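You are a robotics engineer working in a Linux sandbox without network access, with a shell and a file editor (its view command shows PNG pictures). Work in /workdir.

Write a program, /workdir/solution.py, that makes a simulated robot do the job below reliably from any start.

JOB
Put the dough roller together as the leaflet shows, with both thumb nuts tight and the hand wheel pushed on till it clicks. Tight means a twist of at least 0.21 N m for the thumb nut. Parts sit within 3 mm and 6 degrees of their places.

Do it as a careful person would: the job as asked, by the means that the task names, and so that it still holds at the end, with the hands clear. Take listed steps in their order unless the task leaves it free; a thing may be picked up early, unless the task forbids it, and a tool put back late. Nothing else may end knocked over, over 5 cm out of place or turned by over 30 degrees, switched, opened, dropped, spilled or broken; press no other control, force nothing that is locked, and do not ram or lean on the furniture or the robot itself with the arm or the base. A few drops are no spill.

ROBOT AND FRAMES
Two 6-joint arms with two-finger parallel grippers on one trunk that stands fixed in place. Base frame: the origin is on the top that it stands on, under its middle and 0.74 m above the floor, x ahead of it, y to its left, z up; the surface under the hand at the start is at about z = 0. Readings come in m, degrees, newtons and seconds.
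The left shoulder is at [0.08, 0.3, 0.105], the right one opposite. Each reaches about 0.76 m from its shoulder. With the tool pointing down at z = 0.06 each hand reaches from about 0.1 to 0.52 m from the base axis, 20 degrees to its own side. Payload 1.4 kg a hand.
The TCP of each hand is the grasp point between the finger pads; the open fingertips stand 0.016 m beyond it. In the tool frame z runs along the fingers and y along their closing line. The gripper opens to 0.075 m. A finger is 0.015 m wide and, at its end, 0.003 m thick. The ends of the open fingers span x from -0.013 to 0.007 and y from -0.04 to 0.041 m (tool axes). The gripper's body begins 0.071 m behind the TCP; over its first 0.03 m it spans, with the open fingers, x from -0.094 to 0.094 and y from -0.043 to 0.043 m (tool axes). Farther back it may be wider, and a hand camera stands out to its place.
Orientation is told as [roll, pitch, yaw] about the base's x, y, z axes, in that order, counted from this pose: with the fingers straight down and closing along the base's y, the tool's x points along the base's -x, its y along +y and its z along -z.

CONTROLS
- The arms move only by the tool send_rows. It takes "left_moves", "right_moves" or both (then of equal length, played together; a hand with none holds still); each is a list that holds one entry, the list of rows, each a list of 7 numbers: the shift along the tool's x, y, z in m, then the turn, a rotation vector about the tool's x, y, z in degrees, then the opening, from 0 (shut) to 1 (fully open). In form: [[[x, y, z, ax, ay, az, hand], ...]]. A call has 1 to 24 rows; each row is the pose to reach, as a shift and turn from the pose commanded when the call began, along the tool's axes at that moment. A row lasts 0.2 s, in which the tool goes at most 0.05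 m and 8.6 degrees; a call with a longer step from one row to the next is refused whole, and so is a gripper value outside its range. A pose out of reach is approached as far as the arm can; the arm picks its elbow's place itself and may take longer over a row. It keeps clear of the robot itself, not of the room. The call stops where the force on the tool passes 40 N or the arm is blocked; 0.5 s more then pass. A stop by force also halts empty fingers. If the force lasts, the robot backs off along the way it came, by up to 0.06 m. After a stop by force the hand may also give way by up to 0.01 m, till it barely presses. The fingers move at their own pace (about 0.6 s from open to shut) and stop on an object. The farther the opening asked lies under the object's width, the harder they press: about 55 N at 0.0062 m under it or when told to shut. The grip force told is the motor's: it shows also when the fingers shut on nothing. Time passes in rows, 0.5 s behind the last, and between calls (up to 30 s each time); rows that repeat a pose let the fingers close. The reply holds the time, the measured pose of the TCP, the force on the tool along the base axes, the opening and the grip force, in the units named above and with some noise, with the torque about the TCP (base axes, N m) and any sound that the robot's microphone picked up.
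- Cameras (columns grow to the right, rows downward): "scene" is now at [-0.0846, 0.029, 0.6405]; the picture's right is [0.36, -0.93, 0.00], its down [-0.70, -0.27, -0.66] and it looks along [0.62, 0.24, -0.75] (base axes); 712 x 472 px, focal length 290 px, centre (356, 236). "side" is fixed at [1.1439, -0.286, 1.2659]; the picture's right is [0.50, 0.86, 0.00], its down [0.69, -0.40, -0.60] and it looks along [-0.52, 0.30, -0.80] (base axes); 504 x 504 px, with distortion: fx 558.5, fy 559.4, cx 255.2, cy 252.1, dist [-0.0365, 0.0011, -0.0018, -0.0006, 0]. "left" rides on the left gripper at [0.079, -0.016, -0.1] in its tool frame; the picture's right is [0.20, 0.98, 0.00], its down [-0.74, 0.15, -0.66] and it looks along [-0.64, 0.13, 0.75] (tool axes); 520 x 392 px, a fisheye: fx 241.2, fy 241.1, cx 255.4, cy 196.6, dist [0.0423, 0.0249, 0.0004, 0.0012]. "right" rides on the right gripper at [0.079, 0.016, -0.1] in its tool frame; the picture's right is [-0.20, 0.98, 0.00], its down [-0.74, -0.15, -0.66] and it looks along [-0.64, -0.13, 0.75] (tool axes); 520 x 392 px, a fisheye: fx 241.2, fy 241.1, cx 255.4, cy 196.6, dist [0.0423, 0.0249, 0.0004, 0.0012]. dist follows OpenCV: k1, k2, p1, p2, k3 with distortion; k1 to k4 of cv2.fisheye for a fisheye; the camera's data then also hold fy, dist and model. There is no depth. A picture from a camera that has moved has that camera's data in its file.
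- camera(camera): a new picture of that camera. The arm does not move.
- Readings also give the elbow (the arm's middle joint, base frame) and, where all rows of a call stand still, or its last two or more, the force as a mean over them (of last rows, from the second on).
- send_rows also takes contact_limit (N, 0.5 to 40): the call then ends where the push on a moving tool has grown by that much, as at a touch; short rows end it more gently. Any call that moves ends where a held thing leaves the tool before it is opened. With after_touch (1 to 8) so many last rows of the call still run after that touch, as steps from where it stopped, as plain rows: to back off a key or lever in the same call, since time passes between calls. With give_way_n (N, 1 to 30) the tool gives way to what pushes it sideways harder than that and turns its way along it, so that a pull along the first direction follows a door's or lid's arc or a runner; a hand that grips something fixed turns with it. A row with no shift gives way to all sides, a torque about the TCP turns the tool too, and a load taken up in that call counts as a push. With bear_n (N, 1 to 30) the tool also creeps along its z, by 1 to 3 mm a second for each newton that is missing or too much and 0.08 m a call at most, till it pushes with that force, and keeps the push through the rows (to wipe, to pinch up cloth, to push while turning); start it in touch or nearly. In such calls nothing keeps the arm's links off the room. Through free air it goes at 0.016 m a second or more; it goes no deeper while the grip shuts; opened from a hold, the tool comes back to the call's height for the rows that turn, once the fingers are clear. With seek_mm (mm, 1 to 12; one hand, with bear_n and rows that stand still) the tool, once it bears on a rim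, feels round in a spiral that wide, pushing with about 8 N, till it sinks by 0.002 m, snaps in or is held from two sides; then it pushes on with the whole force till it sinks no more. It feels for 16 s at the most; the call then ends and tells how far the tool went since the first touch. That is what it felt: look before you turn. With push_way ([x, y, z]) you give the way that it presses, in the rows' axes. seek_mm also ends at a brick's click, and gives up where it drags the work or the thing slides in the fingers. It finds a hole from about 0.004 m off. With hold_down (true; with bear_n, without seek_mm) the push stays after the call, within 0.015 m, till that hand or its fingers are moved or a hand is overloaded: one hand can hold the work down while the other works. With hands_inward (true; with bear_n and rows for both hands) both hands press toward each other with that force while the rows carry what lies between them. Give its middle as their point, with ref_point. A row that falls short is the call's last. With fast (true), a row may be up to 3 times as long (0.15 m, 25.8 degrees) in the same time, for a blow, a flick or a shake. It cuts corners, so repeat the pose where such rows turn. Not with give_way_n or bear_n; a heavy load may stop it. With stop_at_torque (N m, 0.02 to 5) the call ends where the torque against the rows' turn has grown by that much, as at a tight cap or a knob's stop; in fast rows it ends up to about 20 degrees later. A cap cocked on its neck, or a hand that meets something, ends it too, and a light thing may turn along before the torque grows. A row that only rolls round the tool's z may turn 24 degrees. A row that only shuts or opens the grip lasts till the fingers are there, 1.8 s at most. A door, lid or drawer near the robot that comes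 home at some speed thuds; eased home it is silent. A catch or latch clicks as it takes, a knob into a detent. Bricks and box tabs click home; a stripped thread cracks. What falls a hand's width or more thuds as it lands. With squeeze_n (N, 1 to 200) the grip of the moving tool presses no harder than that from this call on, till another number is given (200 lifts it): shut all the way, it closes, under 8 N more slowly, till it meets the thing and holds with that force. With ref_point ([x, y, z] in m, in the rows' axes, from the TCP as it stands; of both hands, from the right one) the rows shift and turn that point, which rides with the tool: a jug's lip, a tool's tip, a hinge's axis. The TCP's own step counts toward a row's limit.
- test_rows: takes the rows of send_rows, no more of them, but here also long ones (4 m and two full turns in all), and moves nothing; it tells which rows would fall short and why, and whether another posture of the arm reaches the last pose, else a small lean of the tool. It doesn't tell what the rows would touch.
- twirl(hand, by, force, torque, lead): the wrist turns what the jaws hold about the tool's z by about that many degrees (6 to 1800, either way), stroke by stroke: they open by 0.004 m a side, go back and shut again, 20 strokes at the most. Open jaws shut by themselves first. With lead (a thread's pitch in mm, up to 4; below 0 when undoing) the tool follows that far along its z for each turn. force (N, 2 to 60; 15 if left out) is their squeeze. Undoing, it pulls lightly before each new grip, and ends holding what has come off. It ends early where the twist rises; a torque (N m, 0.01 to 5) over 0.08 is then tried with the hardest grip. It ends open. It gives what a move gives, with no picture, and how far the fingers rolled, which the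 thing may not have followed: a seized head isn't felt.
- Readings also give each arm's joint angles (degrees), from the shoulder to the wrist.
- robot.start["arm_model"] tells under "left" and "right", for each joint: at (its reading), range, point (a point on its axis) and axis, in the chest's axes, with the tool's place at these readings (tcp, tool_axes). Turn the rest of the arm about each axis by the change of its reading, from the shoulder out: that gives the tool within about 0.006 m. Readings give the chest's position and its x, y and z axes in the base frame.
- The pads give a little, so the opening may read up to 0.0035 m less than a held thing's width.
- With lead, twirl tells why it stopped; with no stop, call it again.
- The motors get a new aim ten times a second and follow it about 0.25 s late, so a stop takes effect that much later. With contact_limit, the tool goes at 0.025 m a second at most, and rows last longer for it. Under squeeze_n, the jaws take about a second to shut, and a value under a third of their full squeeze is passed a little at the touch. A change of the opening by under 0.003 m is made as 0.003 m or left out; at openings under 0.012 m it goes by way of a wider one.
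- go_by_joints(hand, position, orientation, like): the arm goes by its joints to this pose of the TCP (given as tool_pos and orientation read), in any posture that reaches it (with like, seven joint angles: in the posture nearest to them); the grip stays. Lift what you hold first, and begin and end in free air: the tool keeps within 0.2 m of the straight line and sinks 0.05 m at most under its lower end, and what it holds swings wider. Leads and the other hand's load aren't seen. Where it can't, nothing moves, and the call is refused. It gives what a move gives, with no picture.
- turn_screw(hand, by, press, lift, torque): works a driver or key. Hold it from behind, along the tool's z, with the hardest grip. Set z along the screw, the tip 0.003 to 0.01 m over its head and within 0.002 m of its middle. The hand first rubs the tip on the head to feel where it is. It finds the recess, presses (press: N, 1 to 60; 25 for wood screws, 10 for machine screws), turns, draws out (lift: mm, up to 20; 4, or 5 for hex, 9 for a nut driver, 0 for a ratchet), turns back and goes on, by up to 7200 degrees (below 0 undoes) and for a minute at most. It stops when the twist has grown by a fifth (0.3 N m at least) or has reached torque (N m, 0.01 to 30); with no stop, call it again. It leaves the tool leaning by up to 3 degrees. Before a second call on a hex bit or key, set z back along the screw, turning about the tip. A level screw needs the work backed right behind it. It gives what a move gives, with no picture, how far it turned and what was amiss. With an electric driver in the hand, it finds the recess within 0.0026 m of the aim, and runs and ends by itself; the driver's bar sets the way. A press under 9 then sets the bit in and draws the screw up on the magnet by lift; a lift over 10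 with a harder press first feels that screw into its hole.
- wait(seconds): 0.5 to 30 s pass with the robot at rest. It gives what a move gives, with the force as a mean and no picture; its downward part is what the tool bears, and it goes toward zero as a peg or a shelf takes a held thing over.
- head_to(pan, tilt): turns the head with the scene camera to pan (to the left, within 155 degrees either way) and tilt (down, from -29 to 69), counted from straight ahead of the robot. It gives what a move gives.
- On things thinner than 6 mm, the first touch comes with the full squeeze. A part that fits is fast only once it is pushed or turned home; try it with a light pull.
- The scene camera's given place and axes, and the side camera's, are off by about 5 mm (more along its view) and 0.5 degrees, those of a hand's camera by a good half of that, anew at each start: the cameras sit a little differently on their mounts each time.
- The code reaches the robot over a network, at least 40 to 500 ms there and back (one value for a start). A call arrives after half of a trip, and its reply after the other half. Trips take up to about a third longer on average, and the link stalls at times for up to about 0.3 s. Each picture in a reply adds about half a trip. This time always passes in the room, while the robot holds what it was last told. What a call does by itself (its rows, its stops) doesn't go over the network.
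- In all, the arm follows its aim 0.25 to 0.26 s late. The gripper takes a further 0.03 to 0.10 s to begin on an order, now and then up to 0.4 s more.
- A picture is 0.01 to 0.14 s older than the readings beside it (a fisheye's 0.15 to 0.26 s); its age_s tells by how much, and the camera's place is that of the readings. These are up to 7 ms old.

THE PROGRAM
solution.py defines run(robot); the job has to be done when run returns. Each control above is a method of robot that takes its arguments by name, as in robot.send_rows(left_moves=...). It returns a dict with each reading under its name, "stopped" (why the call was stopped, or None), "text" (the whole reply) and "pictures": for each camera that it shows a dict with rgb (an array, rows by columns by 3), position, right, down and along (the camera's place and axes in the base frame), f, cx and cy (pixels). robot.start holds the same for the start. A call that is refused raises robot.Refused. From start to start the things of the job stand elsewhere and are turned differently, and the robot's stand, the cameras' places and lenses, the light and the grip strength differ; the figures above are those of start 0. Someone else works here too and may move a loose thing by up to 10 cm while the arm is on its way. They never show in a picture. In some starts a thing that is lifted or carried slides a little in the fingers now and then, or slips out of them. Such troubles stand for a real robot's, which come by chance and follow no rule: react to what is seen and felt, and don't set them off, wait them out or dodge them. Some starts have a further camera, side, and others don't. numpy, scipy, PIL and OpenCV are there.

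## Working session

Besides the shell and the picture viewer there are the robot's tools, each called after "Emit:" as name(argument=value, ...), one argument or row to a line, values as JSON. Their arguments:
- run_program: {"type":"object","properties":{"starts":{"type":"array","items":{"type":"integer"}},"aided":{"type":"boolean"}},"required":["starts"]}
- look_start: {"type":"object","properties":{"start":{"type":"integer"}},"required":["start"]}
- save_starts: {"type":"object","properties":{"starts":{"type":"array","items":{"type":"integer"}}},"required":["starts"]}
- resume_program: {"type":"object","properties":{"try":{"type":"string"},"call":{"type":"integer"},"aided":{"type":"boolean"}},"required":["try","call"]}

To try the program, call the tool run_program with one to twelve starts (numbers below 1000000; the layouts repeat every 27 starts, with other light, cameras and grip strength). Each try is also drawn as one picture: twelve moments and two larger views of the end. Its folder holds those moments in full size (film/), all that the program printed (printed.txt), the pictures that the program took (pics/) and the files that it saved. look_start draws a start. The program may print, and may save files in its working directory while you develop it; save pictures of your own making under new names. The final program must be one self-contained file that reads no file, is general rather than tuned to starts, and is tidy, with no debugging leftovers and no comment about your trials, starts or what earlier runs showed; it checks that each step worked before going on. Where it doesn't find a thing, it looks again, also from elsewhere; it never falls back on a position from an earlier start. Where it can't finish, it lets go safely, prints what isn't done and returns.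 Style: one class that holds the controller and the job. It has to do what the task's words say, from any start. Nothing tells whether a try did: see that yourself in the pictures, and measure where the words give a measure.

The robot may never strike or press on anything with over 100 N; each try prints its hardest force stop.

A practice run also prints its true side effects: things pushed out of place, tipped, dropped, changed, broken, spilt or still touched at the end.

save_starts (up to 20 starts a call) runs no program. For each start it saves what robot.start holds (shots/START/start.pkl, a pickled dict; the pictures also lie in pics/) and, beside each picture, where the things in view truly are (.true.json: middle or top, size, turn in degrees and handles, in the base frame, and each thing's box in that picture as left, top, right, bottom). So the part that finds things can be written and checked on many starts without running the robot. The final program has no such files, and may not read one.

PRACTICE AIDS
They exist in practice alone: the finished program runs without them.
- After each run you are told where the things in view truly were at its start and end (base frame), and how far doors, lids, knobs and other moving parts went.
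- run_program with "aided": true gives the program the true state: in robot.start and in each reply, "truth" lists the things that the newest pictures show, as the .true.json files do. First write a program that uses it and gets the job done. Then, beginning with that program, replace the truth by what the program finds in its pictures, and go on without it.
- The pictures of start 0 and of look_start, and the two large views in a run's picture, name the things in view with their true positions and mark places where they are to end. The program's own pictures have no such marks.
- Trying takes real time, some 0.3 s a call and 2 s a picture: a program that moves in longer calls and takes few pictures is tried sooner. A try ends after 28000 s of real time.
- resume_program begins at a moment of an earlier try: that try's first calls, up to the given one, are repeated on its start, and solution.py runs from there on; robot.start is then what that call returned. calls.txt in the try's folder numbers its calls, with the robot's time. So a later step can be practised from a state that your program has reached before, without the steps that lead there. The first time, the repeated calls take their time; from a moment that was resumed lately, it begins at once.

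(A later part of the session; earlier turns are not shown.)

```bash
cd /workdir && cat src/h_work.py
```

```text
    # ------------------------------------------------------------ taking a part and putting it down

    def holding(self, arm):
        """Whether the fingers still have their part. One that is lost will be sought anew."""
        if arm.held and abs(arm.width - HANDLING[arm.held.kind].width) > 0.006:
            self.forget(arm.held)
            arm.held = None
        return arm.held is not None

    def approach(self, arm, thing, tool):
        """Looks at a loose part once more from close by, and brings the tool to this pose in the part's frame."""
        kind, expected = thing.kind, thing.pose
        if not self.travel(arm, self.posture(arm, shift(HOVER * Z) @ expected @ tool)):
            return False
        view = self.look(arm)
        confirmed = self.confirm(arm, view, thing)
        self.survey(view, expected[:3, 3], 0.2)
        target = thing.pose @ tool
        if not confirmed:
            self.mistaken.append((kind, expected[:3, 3]))
        if not confirmed or thing.kind != kind or not np.isfinite(self.merit(arm, target[None], arm.opening, thing, 0.002)[0]):
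            return False
        for height, slack in ((0.02, 8), (0, 2)):
            if self.glide(arm, shift(height * Z) @ target):
                self.trim(arm, shift(height * Z) @ target, TIP, variance(2.5, 2.5, slack, 1.5, 1.5, 2), 2)
        if norm(apply(self.tool(arm), TIP) - apply(target, TIP)) < 0.007:
            return True
        self.rise(arm, HOVER)
        return False

    def pick(self, plan):
        """Takes a part. False if it isn't in the hand afterwards."""
        arm, thing, expected = plan.arm, plan.thing, plan.thing.pose
        arm.opening = plan.gape
        if self.approach(arm, thing, plan.tool):
            self.set_fingers(arm, 0)
            thing.grip = inv(plan.grasp @ twist(gap(np.eye(4), inv(thing.pose @ plan.tool) @ self.tool(arm)) * [1, 0, 1, 0, 1, 0]))
            arm.held = thing
            if not self.holding(arm):
                self.set_fingers(arm, plan.gape)
            self.rise(arm, HOVER)
        if not self.holding(arm):
            arm.failed.append(expected @ plan.tool)
            self.survey(self.look(arm), expected[:3, 3], 0.2)
        return arm.held is not None

    def shove(self, thing):
        """Pushes a part that no grasp reaches to a better place, with the shut fingers. False if that can't be done."""
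        merit, arm, start, end = max(self.shoves(thing), key=lambda way: way[0], default=[-np.inf] * 4)
        if not np.isfinite(merit):
            return False
        arm.opening = 0.012
        if self.approach(arm, thing, start):
            self.glide(arm, thing.pose @ end, 0.2, free=False)
            self.rise(arm, 0.08)
            self.forget(thing)
            self.set_fingers(arm, FULL_OPENING)
            self.survey(self.look(arm), thing.pose[:3, 3], 0.2)
        arm.failed.append(thing.pose @ start)
        return True

    def let_go(self, arm, way=Z):
        """Opens the fingers a little, and draws them off the part."""
        thing, arm.held = arm.held, None
        thing.pose = self.tool(arm) @ thing.grip
        self.relax(arm)
        self.set_fingers(arm, HANDLING[thing.kind].width + 0.007)
        closing = self.tool(arm)[:3, 1]
        self.rise(arm, 0.05, unit(way - closing * (way @ closing)))

    def put_down(self, arm, place):
        thing = arm.held
        self.travel(arm, self.posture(arm, shift(0.03 * Z) @ place @ inv(thing.grip)))
        if self.holding(arm):
            self.sight_held(arm, self.look(arm))
            for height in (0.012, -0.012):
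                self.glide(arm, shift(height * Z) @ place @ inv(thing.grip), 0.2, free=False)
            self.let_go(arm)
            thing.pose = thing.home = shift((thing.pose - place)[:3, 3] * [1, 1, 0]) @ place

    # ------------------------------------------------------------ putting a part in

    def tool_at(self, arm, seat, height):
        """Where the tool is when its part is that far from a seat."""
        return arm.frame @ shift(height * HANDLING[arm.held.kind].way) @ seat @ inv(arm.held.grip)

    def offset(self, kind, seat, T):
        """How far a part at T (in the frame) is from a seat along its way in, and beside that way, at its worse end."""
        how = HANDLING[kind]
        d = apply(T, how.ends) - apply(seat, how.ends)
        return (d @ how.way).max(), norm(np.cross(d, how.way), axis=1).max()

    def held_offset(self, arm, seat):
        return self.offset(arm.held.kind, seat, inv(arm.frame) @ self.tool(arm) @ arm.held.grip)

    def swung(self, arm, q, height):
        """A posture raised by the shoulder alone, which leaves all other joints where friction holds them."""
        return q + LIFT * height / (self.motion(arm, (self.tool(arm, q) @ arm.held.grip)[:3, 3], q)[2] @ LIFT)

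    def locate(self, arm):
        """Finds the frame and the held part in one picture. False if the part is gone."""
        view = self.look(arm)
        if self.holding(arm):
            self.sight_held(arm, view)
        self.sight_frame(arm, view)
        return arm.held is not None

    def line_up(self, arm, seat):
        """Brings the held part right before where it engages, by sight."""
        how = HANDLING[arm.held.kind]
        for _ in range(4):
            if not self.locate(arm):
                return False
            entry = self.posture(arm, self.tool_at(arm, seat, how.entry))
            if not (np.abs(entry - np.clip(entry, LOW, HIGH)) < rad(1)).all():
                return False
            hover = self.tool(arm, self.swung(arm, entry, 0.006)) if how.way[2] else self.tool_at(arm, seat, how.entry + 0.005)
            if self.held_offset(arm, seat)[0] > how.entry + 0.017:
                self.glide(arm, hover)
            elif not self.trim(arm, hover, arm.held.grip[:3, 3], how.tolerance):
                break
        return self.holding(arm)

    def wiggle(self, arm, seat, height):
        """Moves the held part round in a growing spiral, turning it to and fro, while it is pushed toward this height."""
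        how, grip = HANDLING[arm.held.kind], arm.held.grip
        angle = np.linspace(0, 8 * np.pi, 41)[:, None]
        size = np.minimum(0.3 + angle / 28, (8 * np.pi - angle) / 3)
        round_about = 0.0065 * size * (np.cos(angle) * X + np.sin(angle) * np.cross(how.way, X))
        parts = shift(round_about + height * how.way) @ seat @ pose(rot(rad(1.5) * size * np.sin(0.62 * angle) * Z))
        path = self.posture(arm, arm.frame @ parts @ inv(grip))
        self.follow(arm, np.where(np.isnan(path), arm.q, path), free=False)

    def work_in(self, arm, seat, depth):
        """Whether the held part has come this near to its seat. If it hasn't, it is wiggled."""
        for wiggled in (False, True):
            if not self.locate(arm):
                return False
            height, beside = self.held_offset(arm, seat)
            if wiggled or height < depth and beside < 0.004:
                return height < depth and beside < 0.004
            self.wiggle(arm, seat, min(height, HANDLING[arm.held.kind].entry) - 0.009)

    def let_down(self, arm, seat):
        """Moves the held part in with a light push. False if it doesn't go in."""
        how = HANDLING[arm.held.kind]
        depth = how.entry - 0.014 - self.held_offset(arm, seat)[0]
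        if how.way[2]:
            self.follow(arm, [self.swung(arm, arm.q, depth)], 0.15, free=False)
        else:
            self.glide(arm, shift(depth * arm.frame[:3, :3] @ how.way) @ self.tool(arm), 0.15, free=False)
        if not self.work_in(arm, seat, how.entry - 0.0035):
            return False
        fall = how.loose + self.release(arm, arm.held, seat[None], inv(arm.held.grip)[None])[0][0]
        if how.loose or self.held_offset(arm, seat)[0] < fall + 0.002:
            return True
        self.glide(arm, self.tool_at(arm, seat, fall if fall else -0.005), 0.2, free=False)
        return self.work_in(arm, seat, 1.3 * fall + 0.005)

    def put_in(self, arm, seat):
        """Puts the held part into its seat, or else back where it came from. True if it was let go in the seat."""
        thing, how = arm.held, HANDLING[arm.held.kind]
        self.travel(arm, self.posture(arm, self.tool_at(arm, seat, how.above)))
        for across, along in ((0, 0), (-1.5, 0), (1.5, 0), (0, 2), (0, -2)):
            nudge = shift((across * X + along * np.cross(how.way, X)) / 1e3)
            if not self.holding(arm) or not self.line_up(arm, nudge @ seat):
                break
            if self.let_down(arm, seat):
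                self.let_go(arm, Z if how.way[2] else -self.tool(arm)[:3, 2])
                self.set_fingers(arm, FULL_OPENING)
                return True
            if arm.held:
                self.glide(arm, self.tool_at(arm, seat, how.entry + 0.008))
        if self.holding(arm):
            arm.failed.append(self.tool_at(arm, seat, how.above - 0.01))
            self.rise(arm, 0.03, self.frame[:3, :3] @ how.way)
            self.put_down(arm, thing.home)
        return False

    def inspect(self, arm, thing, seat, heights):
        """Seeks a part at about these heights over its seat. Gives its pose in the frame, or None."""
        view = self.look(arm)
        self.sight_frame(arm, view)
        way, others = HANDLING[thing.kind].way, self.screens(arm, view, thing.pose)
        spread = variance(*(0.6 + 2.4 * np.abs(way @ seat[:3, :3])), 2, 2, 1)
        fits = [fit(view, SHAPES[thing.kind], inv(view.pose) @ arm.frame @ shift(h * way) @ seat, spread, others) for h in heights]
        found = max(fits, key=lambda f: f.quality + 0.1 * (f is fits[0]))
        return inv(arm.frame) @ view.pose @ found.pose if found.quality > 0.45 and found.support > 15 else None

    def check(self, arm, thing, seat):
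        """Whether a part that was let go has come to rest where it should. If not, it counts as loose again."""
        how = HANDLING[thing.kind]
        for again in (False, True):
            if again:
                self.rise(arm, 0.03, unit(Z - self.tool(arm)[:3, 2]))
            T = self.inspect(arm, thing, seat, np.arange(how.loose, how.entry + 0.006, 0.006))
            if T is not None and max(self.offset(thing.kind, seat, T) - np.array([how.loose, 0])) < 0.004:
                self.forget(thing)
                thing.pose = self.frame @ seat
                self.fitted.append(thing)
                return True
        if T is None:
            self.forget(thing)
        else:
            thing.pose = self.frame @ T
        return False

    # ------------------------------------------------------------ the nuts and the wheel

    def stroke(self, arm, nut):
        """The longest clockwise run of grasps round a nut that the arm can follow."""
        best, score = [], -np.inf
        for lean in range(0, 51, 5):
            grasps = holds([NUT_RIM], np.arange(270, -270, -STROKE_STEP), [lean], 0)[0]
            tools = shift([[0 * Z], [0.012 * Z]]) @ nut.pose @ grasps
            fine = (self.ease(arm, tools) > -0.3).all(0)
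            if fine.any():
                fine[fine] = (self.room(arm, self.posture(arm, tools[:, fine]), 0.046, nut) > TOUCH).all(0)
            for run in np.split(np.arange(len(fine)), np.flatnonzero(np.diff(fine)) + 1):
                run = run[max(len(run) - 25, 0) // 2:][:25]
                if fine[run[0]] and len(run) - lean / 8 > score:
                    best, score = grasps[run], len(run) - lean / 8
        return best

    def tighten(self, arm, path):
        """Turns a nut in small steps with the full grip, till it resists enough. Gives the twist that it took."""
        self.set_fingers(arm, 0)
        twists = []
        for before, q in zip(path, path[1:]):
            self.play(arm, [self.rest(arm, q) + np.clip((q - before) / rad(0.05), -1, 1) * PLAY] * 2)
            twists.append(self.reply[arm.name + "_torque"][2] - WRIST_DRAG)
            if min(twists[-2:]) > TWIST or self.reply["stopped"]:
                break
        return max(twists)

    def screw(self, nut, seat):
        """Runs a nut down stroke by stroke, with a light grip that slips once it is seated, and then tightens it."""
        seat = shift(seat[:3, 3])
        nut.pose = self.frame @ seat
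        arm, grasps = max(((arm, self.stroke(arm, nut)) for arm in self.arms),
                          key=lambda way: len(way[1]) - 100 * norm((nut.pose[:3, 3] - arm_base(way[0].side))[:2]))
        if len(grasps) < 4:
            raise RuntimeError("there is no room to turn a nut")
        height, arm.opening = HANDLING["nut"].loose, 0.048
        self.travel(arm, self.posture(arm, nut.pose @ shift(0.04 * Z) @ grasps[0]))
        self.sight_frame(arm, self.look(arm))
        self.glide(arm, arm.frame @ seat @ shift(height * Z) @ grasps[0])
        for count in range(20 + 600 // len(grasps)):
            T = self.inspect(arm, nut, seat, height + np.array([0, -0.002, 0.002]))
            before, height = height, height - 0.0003 if T is None else (T - seat)[2, 3]
            stud = arm.frame @ seat @ shift((height - 0.001) * Z)
            self.trim(arm, stud @ grasps[0], TIP, variance(2, 2, 2.5, 2, 2, 5), 1)
            if height < 0.002 and before - height < 1e-5 * len(grasps) or height < -0.002:
                tools = stud @ turned(Z, np.arange(0, -STROKE_STEP * min(len(grasps) - 1, 8), -1.5)) @ grasps[0]
                twist = self.tighten(arm, self.posture(arm, tools))
            else:
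                self.set_fingers(arm, 0.029)
                self.follow(arm, self.posture(arm, stud @ grasps[::-2][::-1]), free=False, relax=False)
                twist = 0
            self.relax(arm)
            self.set_fingers(arm, 0.048)
            if twist > TWIST:
                self.rise(arm, 0.05)
                return
            path = self.posture(arm, stud @ grasps[::2])
            self.follow(arm, path[np.abs(path - arm.q).max(1).argmin()::-1])
        raise RuntimeError("a nut didn't get tight")

    def press(self, arm, force):
        """Pushes with the fingertips for a moment, by laying the aim beyond them."""
        bend = self.bend(arm, arm.q, force, apply(self.tool(arm), TIP))
        self.play(arm, [self.rest(arm, arm.q) + bend + np.clip(bend, -0.7 * PLAY, 0.7 * PLAY)] * 4, 0.3)
        self.play(arm, [self.rest(arm, arm.q)] * 2, 0.5)

    def push_on(self, wheel, seat):
        """Pushes the wheel along its shaft, with a finger on either side of the hub, till it clicks."""
        R = Rotation.from_euler("ZXZ", [(a, -90 - b, c) for a, b, c in product(range(-20, 21, 10), range(0, 31, 10), range(0, 360, 30))],
                                degrees=True).as_matrix()
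        tools = pose(R, seat[:3, 3] - 0.009 * Y - R @ [0.001, 0, 0.016])
        for _ in range(3):
            merit = [np.min([self.merit(arm, self.frame @ shift(-d * Y) @ tools, 0.022, None) for d in (0.004, 0.05)], 0)
                     - 30 * (1 - R[:, 1, 2]) for arm in self.arms]
            if not np.isfinite(np.max(merit)):
                break
            k, n = np.unravel_index(np.argmax(merit), np.shape(merit))
            arm, tool, self.snapped = self.arms[k], tools[n], False
            arm.opening = 0.022
            self.travel(arm, self.posture(arm, self.frame @ shift(-0.05 * Y) @ tool))
            for d in (0.03, 0.02):
                self.sight_frame(arm, self.look(arm))
                self.glide(arm, arm.frame @ shift(-d * Y) @ tool)
                self.trim(arm, arm.frame @ shift(-d * Y) @ tool, TIP, variance(1.5, 3, 1.5, 3, 3, 3))
            self.glide(arm, arm.frame @ shift(0.005 * Y) @ tool, 0.15, free=False)
            for force in range(8, 37, 4):
                if not self.snapped:
                    self.press(arm, force * arm.frame[:3, 1])
            self.rise(arm, 0.05, -self.frame[:3, 1])
            if self.snapped:
                return
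            arm.failed.append(self.frame @ tool)
        raise RuntimeError("the wheel didn't click")

    # ------------------------------------------------------------ the job

    def find_frame(self, picture):
        view = self.scene_view(picture)
        for found in spot(view, "frame", np.array([0.38, 0.12]), 0.25, 2)[:1]:
            if found.quality > 0.65:
                self.frame = planar(*found.pose[:2, 3], wrap(yaw_of(found.pose), np.pi))
                self.fixtures = [(SHAPES["frame"], self.frame), (SHAPES["mast"], np.eye(4))]

    def get_ready(self):
        """Finds the frame, learns where the hands' cameras sit, and seeks the parts."""
        pictures = self.robot.start["pictures"]
        self.find_frame(pictures["scene"])
        for pan in (0, 40, -30):
            if self.frame is None:
                self.find_frame(self.look_round(pan, 50))
        if self.frame is None:
            raise RuntimeError("the roller's frame wasn't found")
        for arm in self.arms:
            arm.mount, arm.frame = find_mount(view_of(pictures[arm.name]), arm.side, arm.width)[0], self.frame
            self.sight_frame(arm, self.hand_view(arm, pictures[arm.name]))
            self.anchor(arm)
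            self.follow(arm, self.route(arm, self.parked(arm, np.degrees(arm.q[0]) * arm.side)), pause=1)
        self.search([kind for kind, _ in STEPS])

    def candidates(self, kind):
        """The loose parts of a kind. If a search finds none, look-alikes that were only seen from afar will do."""
        family = next(f for f in FAMILIES if kind in f)
        for _ in range(2):
            if all(t.kind != kind for t in self.things):
                self.search([kind])
                self.mistaken = []
            for thing in self.things:
                if thing.kind in family and family != ROLLERS and not thing.sure and all(t.kind != kind for t in self.things):
                    thing.kind = kind
        if all(t.kind != kind for t in self.things):
            raise RuntimeError(f"no {kind} was found")
        return [t for t in self.things if t.kind == kind]

    def fit_part(self, kind, seat):
        """Gets a part of this kind into a seat, trying anew after whatever goes amiss."""
        for _ in range(12):
            things = self.candidates(kind)
            gives = [self.giving(arm, things[0], seat) for arm in self.arms]
            plan = max((self.plan(thing, gives) for thing in things), key=lambda plan: plan.merit)
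            if kind not in ON_STANDS and plan.reach < -2.5 and self.shove(plan.thing):
                continue
            if not np.isfinite(plan.merit):
                raise RuntimeError(f"the {kind} can't be reached")
            if not self.pick(plan):
                continue
            if plan.stop is not None:
                self.put_down(plan.arm, plan.stop)
            elif self.put_in(plan.arm, plan.seat) and self.check(plan.arm, plan.thing, plan.seat):
                for arm in self.arms:
                    arm.failed = []
                return plan.thing
        raise RuntimeError(f"the {kind} couldn't be put in")

    def withdraw(self):
        """Puts back what is still held, and takes the hands clear."""
        for arm in self.arms:
            if self.holding(arm):
                self.put_down(arm, arm.held.pose)
        for arm in self.arms:
            self.travel(arm, self.parked(arm))

    def work(self):
        undone = [(kind, seat) for kind, seats in STEPS for seat in seats]
        try:
            self.get_ready()
            while undone:
                kind, seat = undone[0]
                thing = self.fit_part(kind, seat)
                if kind == "nut":
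                    self.screw(thing, seat)
                elif kind == "wheel":
                    self.push_on(thing, seat)
                undone.pop(0)
        except (RuntimeError, self.robot.Refused) as trouble:
            print(f"Stopped: {trouble}. Not done: {', '.join(kind for kind, _ in undone)}.")
        if self.frame is not None:
            self.withdraw()


def run(robot):
    Assembler(robot).work()
```

```bash
cd /workdir && cat src/a_geom.py src/b_shape.py src/c_models.py
```

```text
"""Puts the dough roller together as its leaflet shows.

Every part is found by fitting its edge model to a picture. The hand's camera sees the held
part and the frame together, so a part is lined up by sight and then let down by feel.
Lengths are in metres and angles in radians, except in the models, which are in millimetres.
"""
from contextlib import suppress
from itertools import product
from types import SimpleNamespace as Record

import cv2
import numpy as np
from scipy.spatial.transform import Rotation

rad, norm = np.radians, np.linalg.norm
X, Y, Z = AXES = np.eye(3)
DOWN = np.diag([-1.0, 1.0, -1.0])


# ---------------------------------------------------------------- poses

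def unit(v):
    return v / (norm(v, axis=-1, keepdims=True) + 1e-12)


def rot(vector):
    return Rotation.from_rotvec(np.array(vector, float)).as_matrix()


def rotvec(R):
    return Rotation.from_matrix(np.array(R, float)).as_rotvec()


def pose(R=AXES, p=(0, 0, 0)):
    T = np.zeros(np.broadcast_shapes(np.shape(R)[:-2], np.shape(p)[:-1]) + (4, 4))
    T[..., :3, :3], T[..., :3, 3], T[..., 3, 3] = R, p, 1
    return T


def shift(p):
    return pose(AXES, p)


def planar(x, y, yaw, z=0.0):
    return pose(rot(np.multiply.outer(yaw, Z)), np.stack(np.broadcast_arrays(x, y, z), -1))


def inv(T):
    R = np.swapaxes(T[..., :3, :3], -1, -2)
    return pose(R, -(R @ T[..., :3, 3:])[..., 0])


def apply(T, P):
    return np.asarray(P) @ np.swapaxes(T[..., :3, :3], -1, -2) + (T[..., None, :3, 3] if T.ndim > 2 else T[:3, 3])


def twist(d):
    return pose(rot(d[3:]), d[:3])


def gap(A, B):
    """The shift and turn from pose A to pose B, along the outer axes."""
    return np.concatenate([B[..., :3, 3] - A[..., :3, 3],
                           rotvec(B[..., :3, :3] @ np.swapaxes(A[..., :3, :3], -1, -2))], -1)


def between(A, B, count):
    d = np.outer(np.arange(1, count + 1) / count, gap(A, B))
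    return pose(rot(d[:, 3:]) @ A[:3, :3], A[:3, 3] + d[:, :3])


def yaw_of(T):
    return np.arctan2(T[..., 1, 0] - T[..., 0, 1], T[..., 0, 0] + T[..., 1, 1])


def wrap(angle, period=2 * np.pi):
    return (angle + period / 2) % period - period / 2


# ---------------------------------------------------------------- the arm's kinematics
# Joints: heading, shoulder, elbow, wrist pitch, wrist yaw, roll. `side` is 1 on the left, -1 on the right.

UPPER, FORE, CRANK, WRIST = 0.264, np.hypot(0.245, 0.06), np.arctan2(0.06, 0.245), 0.074
SHOULDER = np.array([0.02, 0.105])
TOOL = np.array([0.044, 0.0, 0.1663])
LOW, HIGH = rad([-148, -88, 17, -88, -88, -118]), rad([148, 118, 175, 88, 88, 118])


def arm_base(side):
    return np.array([0.06, 0.3 * side, 0.0])


def forward(side, q):
    """The tool's pose, a point on each joint's axis, and these axes."""
    q = np.asarray(q, float)
    zero = 0 * q[..., 0]
    out = np.stack([np.cos(q[..., 0]), np.sin(q[..., 0]), zero], -1)
    across = np.cross(Z, out)
    pitch = np.cumsum(q[..., 1:4], -1)[..., None]
    points = [arm_base(side) + 0 * out, arm_base(side) + SHOULDER[0] * out + SHOULDER[1] * Z]
    for length, angle in zip((UPPER, FORE, WRIST), np.moveaxis(pitch, -2, 0) - np.reshape([0, CRANK, 0], (3,) + (1,) * q.ndim)):
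        link = np.sin(angle) * out + np.cos(angle) * Z
        points.append(points[-1] + length * link)
    hinge = np.cross(link, across)
    yaw, roll = q[..., 4:5], q[..., 5:6]
    z = np.cos(yaw) * link + np.sin(yaw) * across
    x = np.sin(roll) * np.cross(hinge, z) - np.cos(roll) * hinge
    R = np.stack([x, np.cross(z, x), z], -1)
    return (pose(R, points[-1] + R @ TOOL), np.stack(points + points[-1:], -2),
            np.stack([Z + 0 * out, across, across, across, hinge, z], -2))


def jacobian(side, q, point=None):
    T, points, axes = forward(side, q)
    return np.vstack([np.cross(axes, (T[:3, 3] if point is None else point) - points).T, axes.T])


def inverse(side, T):
    """Joint angles for tool poses; NaN beyond the arm's length."""
    x, z = T[..., :3, 0], T[..., :3, 2]
    w = T[..., :3, 3] - T[..., :3, :3] @ TOOL - arm_base(side)
    heading = np.arctan2(w[..., 1], w[..., 0])
    out = unit(w * [1, 1, 0])
    across = np.cross(Z, out)
    pitch = np.pi - np.arctan2((z * out).sum(-1), -z[..., 2])
    hinge = -np.cos(pitch)[..., None] * out + np.sin(pitch)[..., None] * Z
    roll = np.arctan2((x * np.cross(hinge, z)).sum(-1), -(x * hinge).sum(-1))
    r = (w * out).sum(-1) - SHOULDER[0] - WRIST * np.sin(pitch)
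    h = w[..., 2] - SHOULDER[1] - WRIST * np.cos(pitch)
    cos = (r * r + h * h - UPPER ** 2 - FORE ** 2) / (2 * UPPER * FORE)
    bend = np.arccos(np.where(np.abs(cos) <= 1, cos, np.nan))
    shoulder = np.arctan2(r, h) - np.arctan2(FORE * np.sin(bend), UPPER + FORE * np.cos(bend))
    return np.stack([heading, shoulder, bend + CRANK, wrap(pitch - shoulder - bend - CRANK),
                     np.arcsin(np.clip((z * across).sum(-1), -1, 1)), roll], -1)


# ---------------------------------------------------------------- solids and their edges

PLAIN, WHITE, RED, BLUE, BLACK, BRASS = range(6)


def box(x0, x1, y0, y1, z0, z1, tint=PLAIN, fillet=0.0, weight=1.0):
    a, b = np.array([x0, y0, z0]) / 1e3, np.array([x1, y1, z1]) / 1e3
    return Record(mid=(a + b) / 2, half=np.abs(b - a) / 2, axis=None, tint=tint, fillet=fillet / 1e3,
                  weight=weight, cut=False)


def rod(axis, u, v, radius, low, high, tint=PLAIN, weight=1.0, cut=False):
    """A cylinder along a coordinate axis; u and v are its other two coordinates."""
    return Record(mid=np.insert([u / 1e3, v / 1e3], axis, (low + high) / 2e3),
                  half=np.insert([radius / 1e3] * 2, axis, abs(high - low) / 2e3),
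                  axis=axis, tint=tint, fillet=0.0, weight=weight, cut=cut)


def clearance(solid, P):
    """Signed distance of points from a solid."""
    d = [np.abs(P[..., k] - solid.mid[k]) for k in range(3)]
    if solid.axis is None:
        d = np.array([a - half for a, half in zip(d, solid.half)])
    else:
        k, i, j = solid.axis, (solid.axis + 1) % 3, (solid.axis + 2) % 3
        d = np.array([d[k] - solid.half[k], np.hypot(d[i], d[j]) - solid.half[i]])
    return norm(np.maximum(d, 0), axis=0) + np.minimum(d.max(0), 0)


def distance(shape, P):
    d = np.min([clearance(s, P) for s in shape.solids], 0)
    for s in shape.cuts:
        d = np.maximum(d, -clearance(s, P))
    return d


def edge_samples(solid, step):
    """Rows of place, tangent, the two faces' normals, rounding radius, flank (of a rod) and weight."""
    mid, half, fillet, rows = solid.mid, solid.half, solid.fillet, []

    def spread(length):
        count = max(2, round(length / step))
        return (2 * np.arange(count)[:, None] + 1) / count - 1

    def add(P, tangent, first, second, radius, flank):
        rows.append(np.hstack([np.broadcast_to(a, (len(P), np.shape(a)[-1]))
                               for a in (P, tangent, first, second, [radius, flank, solid.weight])]))

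    for k in range(3) if solid.axis is None else [solid.axis]:
        e, u, v = np.roll(AXES, -k, 0)
        along = mid + spread(2 * half[k]) * (half[k] - fillet) * e
        for a in (-1, 1):
            if solid.axis is None:
                for b in (-1, 1):
                    add(along + (a * u + b * v) * (half - fillet), e, a * u, b * v, fillet, 0)
                continue
            radius = half @ u
            angle = np.pi * spread(max(2 * np.pi * radius, 10 * step))
            out = np.cos(angle) * u + np.sin(angle) * v
            add(mid + a * half * e + radius * out, np.cross(e, out), a * e, -out if solid.cut else out, 0, 0)
            if not solid.cut:
                add(along, e, u, v, radius, a)
    return np.vstack(rows)


def shape_of(parts, step=0.002):
    """A model: its solids, and points on the edges that remain when they are joined."""
    shape = Record(solids=[s for s in parts if not s.cut], cuts=[s for s in parts if s.cut], step=step, outlines={})
    rows = np.vstack([edge_samples(s, step) for s in parts if s.weight])
    first, second, radius, flank = rows[:, 6:9], rows[:, 9:12], rows[:, 12:13], rows[:, 13]
    corner = rows[:, :3] + radius * (first + second)
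    filled = [distance(shape, corner + 1.5e-4 * (a * first + b * second)) < 0 for a, b in product((-1, 1), repeat=2)]
    rows = rows[(flank != 0) | filled[0] & (np.sum(filled, 0) % 2 == 1)]
    shape.P, shape.tangent, shape.first, shape.second = (rows[:, k:k + 3] for k in (0, 3, 6, 9))
    shape.radius, shape.flank, shape.weight = rows[:, 12:].T
    shape.mid = np.array([s.mid for s in shape.solids])
    shape.half = np.array([s.half - 0.4 * s.fillet - 1e-4 for s in shape.solids])
    shape.round = np.array([(np.arange(3) != s.axis) & (s.axis is not None) for s in shape.solids])
    shape.tint = np.array([s.tint for s in shape.solids])
    low, high = (shape.mid - shape.half).min(0), (shape.mid + shape.half).max(0)
    shape.centre, shape.extent = (low + high) / 2, (high - low) / 2
    return shape


def ray_hits(shape, eye, rays):
    """How far along each ray (in its own length) it enters each solid; inf where it misses."""
    start, rays = eye - shape.mid, np.where(np.abs(rays) < 1e-9, 1e-9, rays)
    near, far = -np.inf, np.inf
    for k in range(3):
        middle, width = -start[:, k] / rays[:, k:k + 1], shape.half[:, k] / np.abs(rays[:, k:k + 1])
        near, far = np.maximum(near, middle - width), np.minimum(far, middle + width)
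    rods = shape.round.any(1)
    if rods.any():
        plane, start = shape.round[rods], start[rods]
        a, b = rays ** 2 @ plane.T, rays @ (start * plane).T
        square = b * b - a * ((start ** 2 * plane).sum(1) - (shape.half[rods] * plane).max(1) ** 2)
        root = np.sqrt(np.maximum(square, 0))
        near[:, rods] = np.where(square > 0, np.maximum(near[:, rods], (-b - root) / a), np.inf)
        far[:, rods] = np.minimum(far[:, rods], (root - b) / a)
    return np.where((near < far) & (far > 0), near, np.inf)


def seen_edges(shape, eye):
    """The edge points that the shape itself doesn't hide: index, place, outward direction."""
    sight = shape.P - eye
    faces = (shape.first * sight).sum(1) < 0, (shape.second * sight).sum(1) < 0
    out, ridge = unit(np.cross(shape.tangent, sight)), unit(shape.first + shape.second)
    out *= np.where(shape.flank != 0, shape.flank, np.sign((out * ridge).sum(1) + 1e-12))[:, None]
    rim = (faces[0] != faces[1]) | (shape.flank != 0)
    square = sight - shape.tangent * (sight * shape.tangent).sum(1, keepdims=True)
    near = np.minimum(shape.radius / norm(square, axis=1), 1)[:, None]
    P = shape.P + shape.radius[:, None] * np.where(rim[:, None], np.sqrt(1 - near ** 2) * out - near * unit(square), ridge)
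    index = np.flatnonzero(faces[0] | rim)
    rays = P[index] - eye
    index = index[ray_hits(shape, eye, rays).min(1) > 1 - 6e-4 / norm(rays, axis=1)]
    return index, P[index], out[index]


def outline(shape, eye, count=80):
    """Points where a coloured solid ends, seen from about there: place, outward direction, tint."""
    direction, level = np.round(4 * unit(eye - shape.centre)), round(2 * np.log2(norm(eye - shape.centre)))
    key = (*direction, level)
    if key not in shape.outlines:
        eye = shape.centre + unit(direction + 0.01) * 2 ** (level / 2)
        index, P, out = seen_edges(shape, eye)
        hits = [ray_hits(shape, eye, P + way * 0.002 * out - eye) for way in (-1, 1)]
        inner, outer = (np.where(np.isfinite(h.min(1)), shape.tint[h.argmin(1)], PLAIN) for h in hits)
        share = norm(np.cross(shape.tangent[index], unit(P - eye)), axis=1) * (inner != PLAIN) * (inner != outer)
        share = share / np.sqrt(np.bincount(inner, share)[inner] + 1e-9)
        pick = np.searchsorted(np.cumsum(share), (np.arange(count) + 0.5) / count * share.sum())
        shape.outlines[key] = np.column_stack([P, out, inner])[pick] if len(P) else np.zeros((count, 7))
    return shape.outlines[key]


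# ---------------------------------------------------------------- the things, in millimetres
# Each is modelled as it sits in the roller: x away from the robot, y along the rollers to the gears, z up.

CHEEK, STUD, PLATE_X, PLATE_Y = 116.0, 28.3, 68.0, 80.5
SLOT_FLOOR, POST_TOP, STUD_TOP, PIN_TOP, REST_TOP, REST_PIN_TOP = 49.9, 138.1, 161.4, 147.4, 77.8, 89.1
BRASS_HEIGHT, BLUE_HEIGHT, NUT_SEAT = 20.0, 48.0, 146.2


def frame_solids():
    solids = [box(-104, 104, -140, 140, 2, 6.2, WHITE)]
    for s in (-1, 1):
        solids += [box(-39.6, 39.6, s * 108.1, s * 123.9, 6.2, SLOT_FLOOR, RED, 0.9),
                   box(s * 34.6, s * 39.9, -108.1, 108.1, 6.2, 39.3, RED, 0.5),
                   rod(2, STUD, s * CHEEK, 3.9, POST_TOP, STUD_TOP), rod(2, -STUD, s * CHEEK, 3.6, POST_TOP, PIN_TOP, weight=0.3)]
        for r in (-1, 1):
            solids += [box(r * 15.7, r * 39.6, s * 108.1, s * 123.9, SLOT_FLOOR, POST_TOP, RED, 0.9),
                       box(r * 48.4, r * 88.5, s * 72.8, s * 88.4, 6.2, REST_TOP, PLAIN, 0.6),
                       rod(2, r * PLATE_X, s * PLATE_Y, 3, REST_TOP, REST_PIN_TOP)]
    return solids


def block_solids(height, tint, grooves):
    return ([box(-14.4, 14.4, -8.8, 8.8, 0, height, tint, 0.3)]
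            + [box(-20.4, 20.4, s * 8.8, s * 12.7, 0, height, tint, 0.3) for s in (-1, 1)]
            + [rod(1, 0, z, 6.5, -12.7, 12.7, cut=True) for z in grooves])


def roller_solids(stub):
    return [rod(1, 0, 0, 22.2, -90.1, 90.1, WHITE), rod(1, 0, 0, 13, -98.3, 98.3), rod(1, 0, 0, 5.9, -stub, 133.5),
            rod(1, 0, 0, 25.5, 133.5, 141.7, BLACK, 0.05)]


def bridge_solids():
    solids = [box(-11.2, 11.2, -104, 104, 7, 8, WHITE), box(-10.7, 10.7, -69.5, 69.5, 8, 21.9, BLACK, 0.7)]
    for s in (-1, 1):
        solids += [box(-40.4, 40.4, s * 104, s * 128.3, 7, 8, WHITE), box(-40.4, 40.4, s * 104, s * 128.3, 0, 6.5, weight=0)]
        solids += [rod(2, r * STUD, s * CHEEK, 4.4, 7, 8, cut=True) for r in (-1, 1)]
    return solids


SHAPES = {
    "frame": shape_of(frame_solids()),
    "bearing": shape_of(block_solids(BRASS_HEIGHT, BRASS, [BRASS_HEIGHT]), 0.001),
    "cap": shape_of(block_solids(BRASS_HEIGHT, BRASS, [0]), 0.001),
    "block": shape_of(block_solids(BLUE_HEIGHT, BLUE, [0, BLUE_HEIGHT]), 0.001),
    "drive roller": shape_of(roller_solids(154.5) + [rod(1, 0, 0, 8.5, -136.5, -132.5)]),
    "upper roller": shape_of(roller_solids(134.5)),
    "bridge": shape_of(bridge_solids(), 0.0015),
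    "nut": shape_of([rod(2, 0, 0, 15.7, 6.7, 18, BLACK, 0.4), rod(2, 0, 0, 10.3, 0, 6.7, weight=0.3),
                     rod(2, 0, 0, 4.6, 0, 18, cut=True)], 0.001),
    "plate": shape_of([box(-27.5, 27.5, -95.7, 95.7, 0, 12, WHITE, 0.3)]
                      + [rod(2, 0, s * PLATE_Y, 4.5, 0, 12, cut=True) for s in (-1, 1)], 0.0015),
    "wheel": shape_of([rod(1, 0, 0, 42, -8, 8, RED), rod(1, 0, 0, 16, -9, 9, RED), rod(1, 0, 0, 7.3, -9, 9, cut=True),
                       rod(1, 0, 33.5, 8, -37, -8, BLACK, 0.3)] + [rod(1, 0, 0, 33.9, s * 7, s * 8, cut=True) for s in (-1, 1)], 0.0015),
    "tin": shape_of([rod(2, 0, 0, 66, 0, 164, weight=0.5), rod(2, 0, 0, 67.5, 155, 164), rod(2, 0, 0, 66.4, 48, 108),
                     rod(2, 0, 0, 12, 164, 178)], 0.005),
    "mast": shape_of([rod(2, 0, 0, 45, 0, 650)], 0.05),
    "leaflet": shape_of([box(0, 3, -212, 212, 0, 303, WHITE)], 0.006),
}

# How each thing stands at the start, above its place on the table.
RESTS = {kind: np.eye(4) for kind in SHAPES} | {
    "drive roller": shift(0.034 * Z), "upper roller": shift(0.034 * Z), "wheel": shift(0.052 * Z),
    "leaflet": pose(rot(rad(30) * Y))}

# The turn about the upright after which a thing looks the same, or within which it is sought.
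PERIODS = {"nut": 0.1, "bearing": np.pi, "cap": np.pi, "block": np.pi, "plate": np.pi, "bridge": np.pi,
           "frame": np.pi, "leaflet": np.pi}

# The left hand's camera in the tool frame, and its fingers' outlines from their inner faces. The right is mirrored.
MOUNT = pose(Rotation.from_matrix([[0.20282, -0.73845, -0.64308], [0.97922, 0.15315, 0.13296],
                                   [0.0003, -0.65669, 0.75416]]).as_matrix(), [0.07905, -0.0161, -0.1001])
FINGERS = np.array([
    [[5.6, 24.3, -68.0], [7.1, 22.7, -49.3], [7.1, 7.1, -12.4], [7.3, 2.5, 12.9],
     [-4.0, 0.3, 15.3], [-19.7, 0.5, -2.1], [-45.7, 2.0, -33.2], [-80.0, 2.0, -68.0]],
    [[6.6, -25.0, -61.5], [6.8, -24.9, -54.4], [6.6, -7.4, -12.3], [7.1, -2.8, 11.7],
     [-3.0, 0.2, 14.4], [-20.8, -0.3, -2.9], [-51.7, -1.9, -46.6], [-80.0, -2.0, -68.0]]]) / 1e3
FULL_OPENING = 0.075
```

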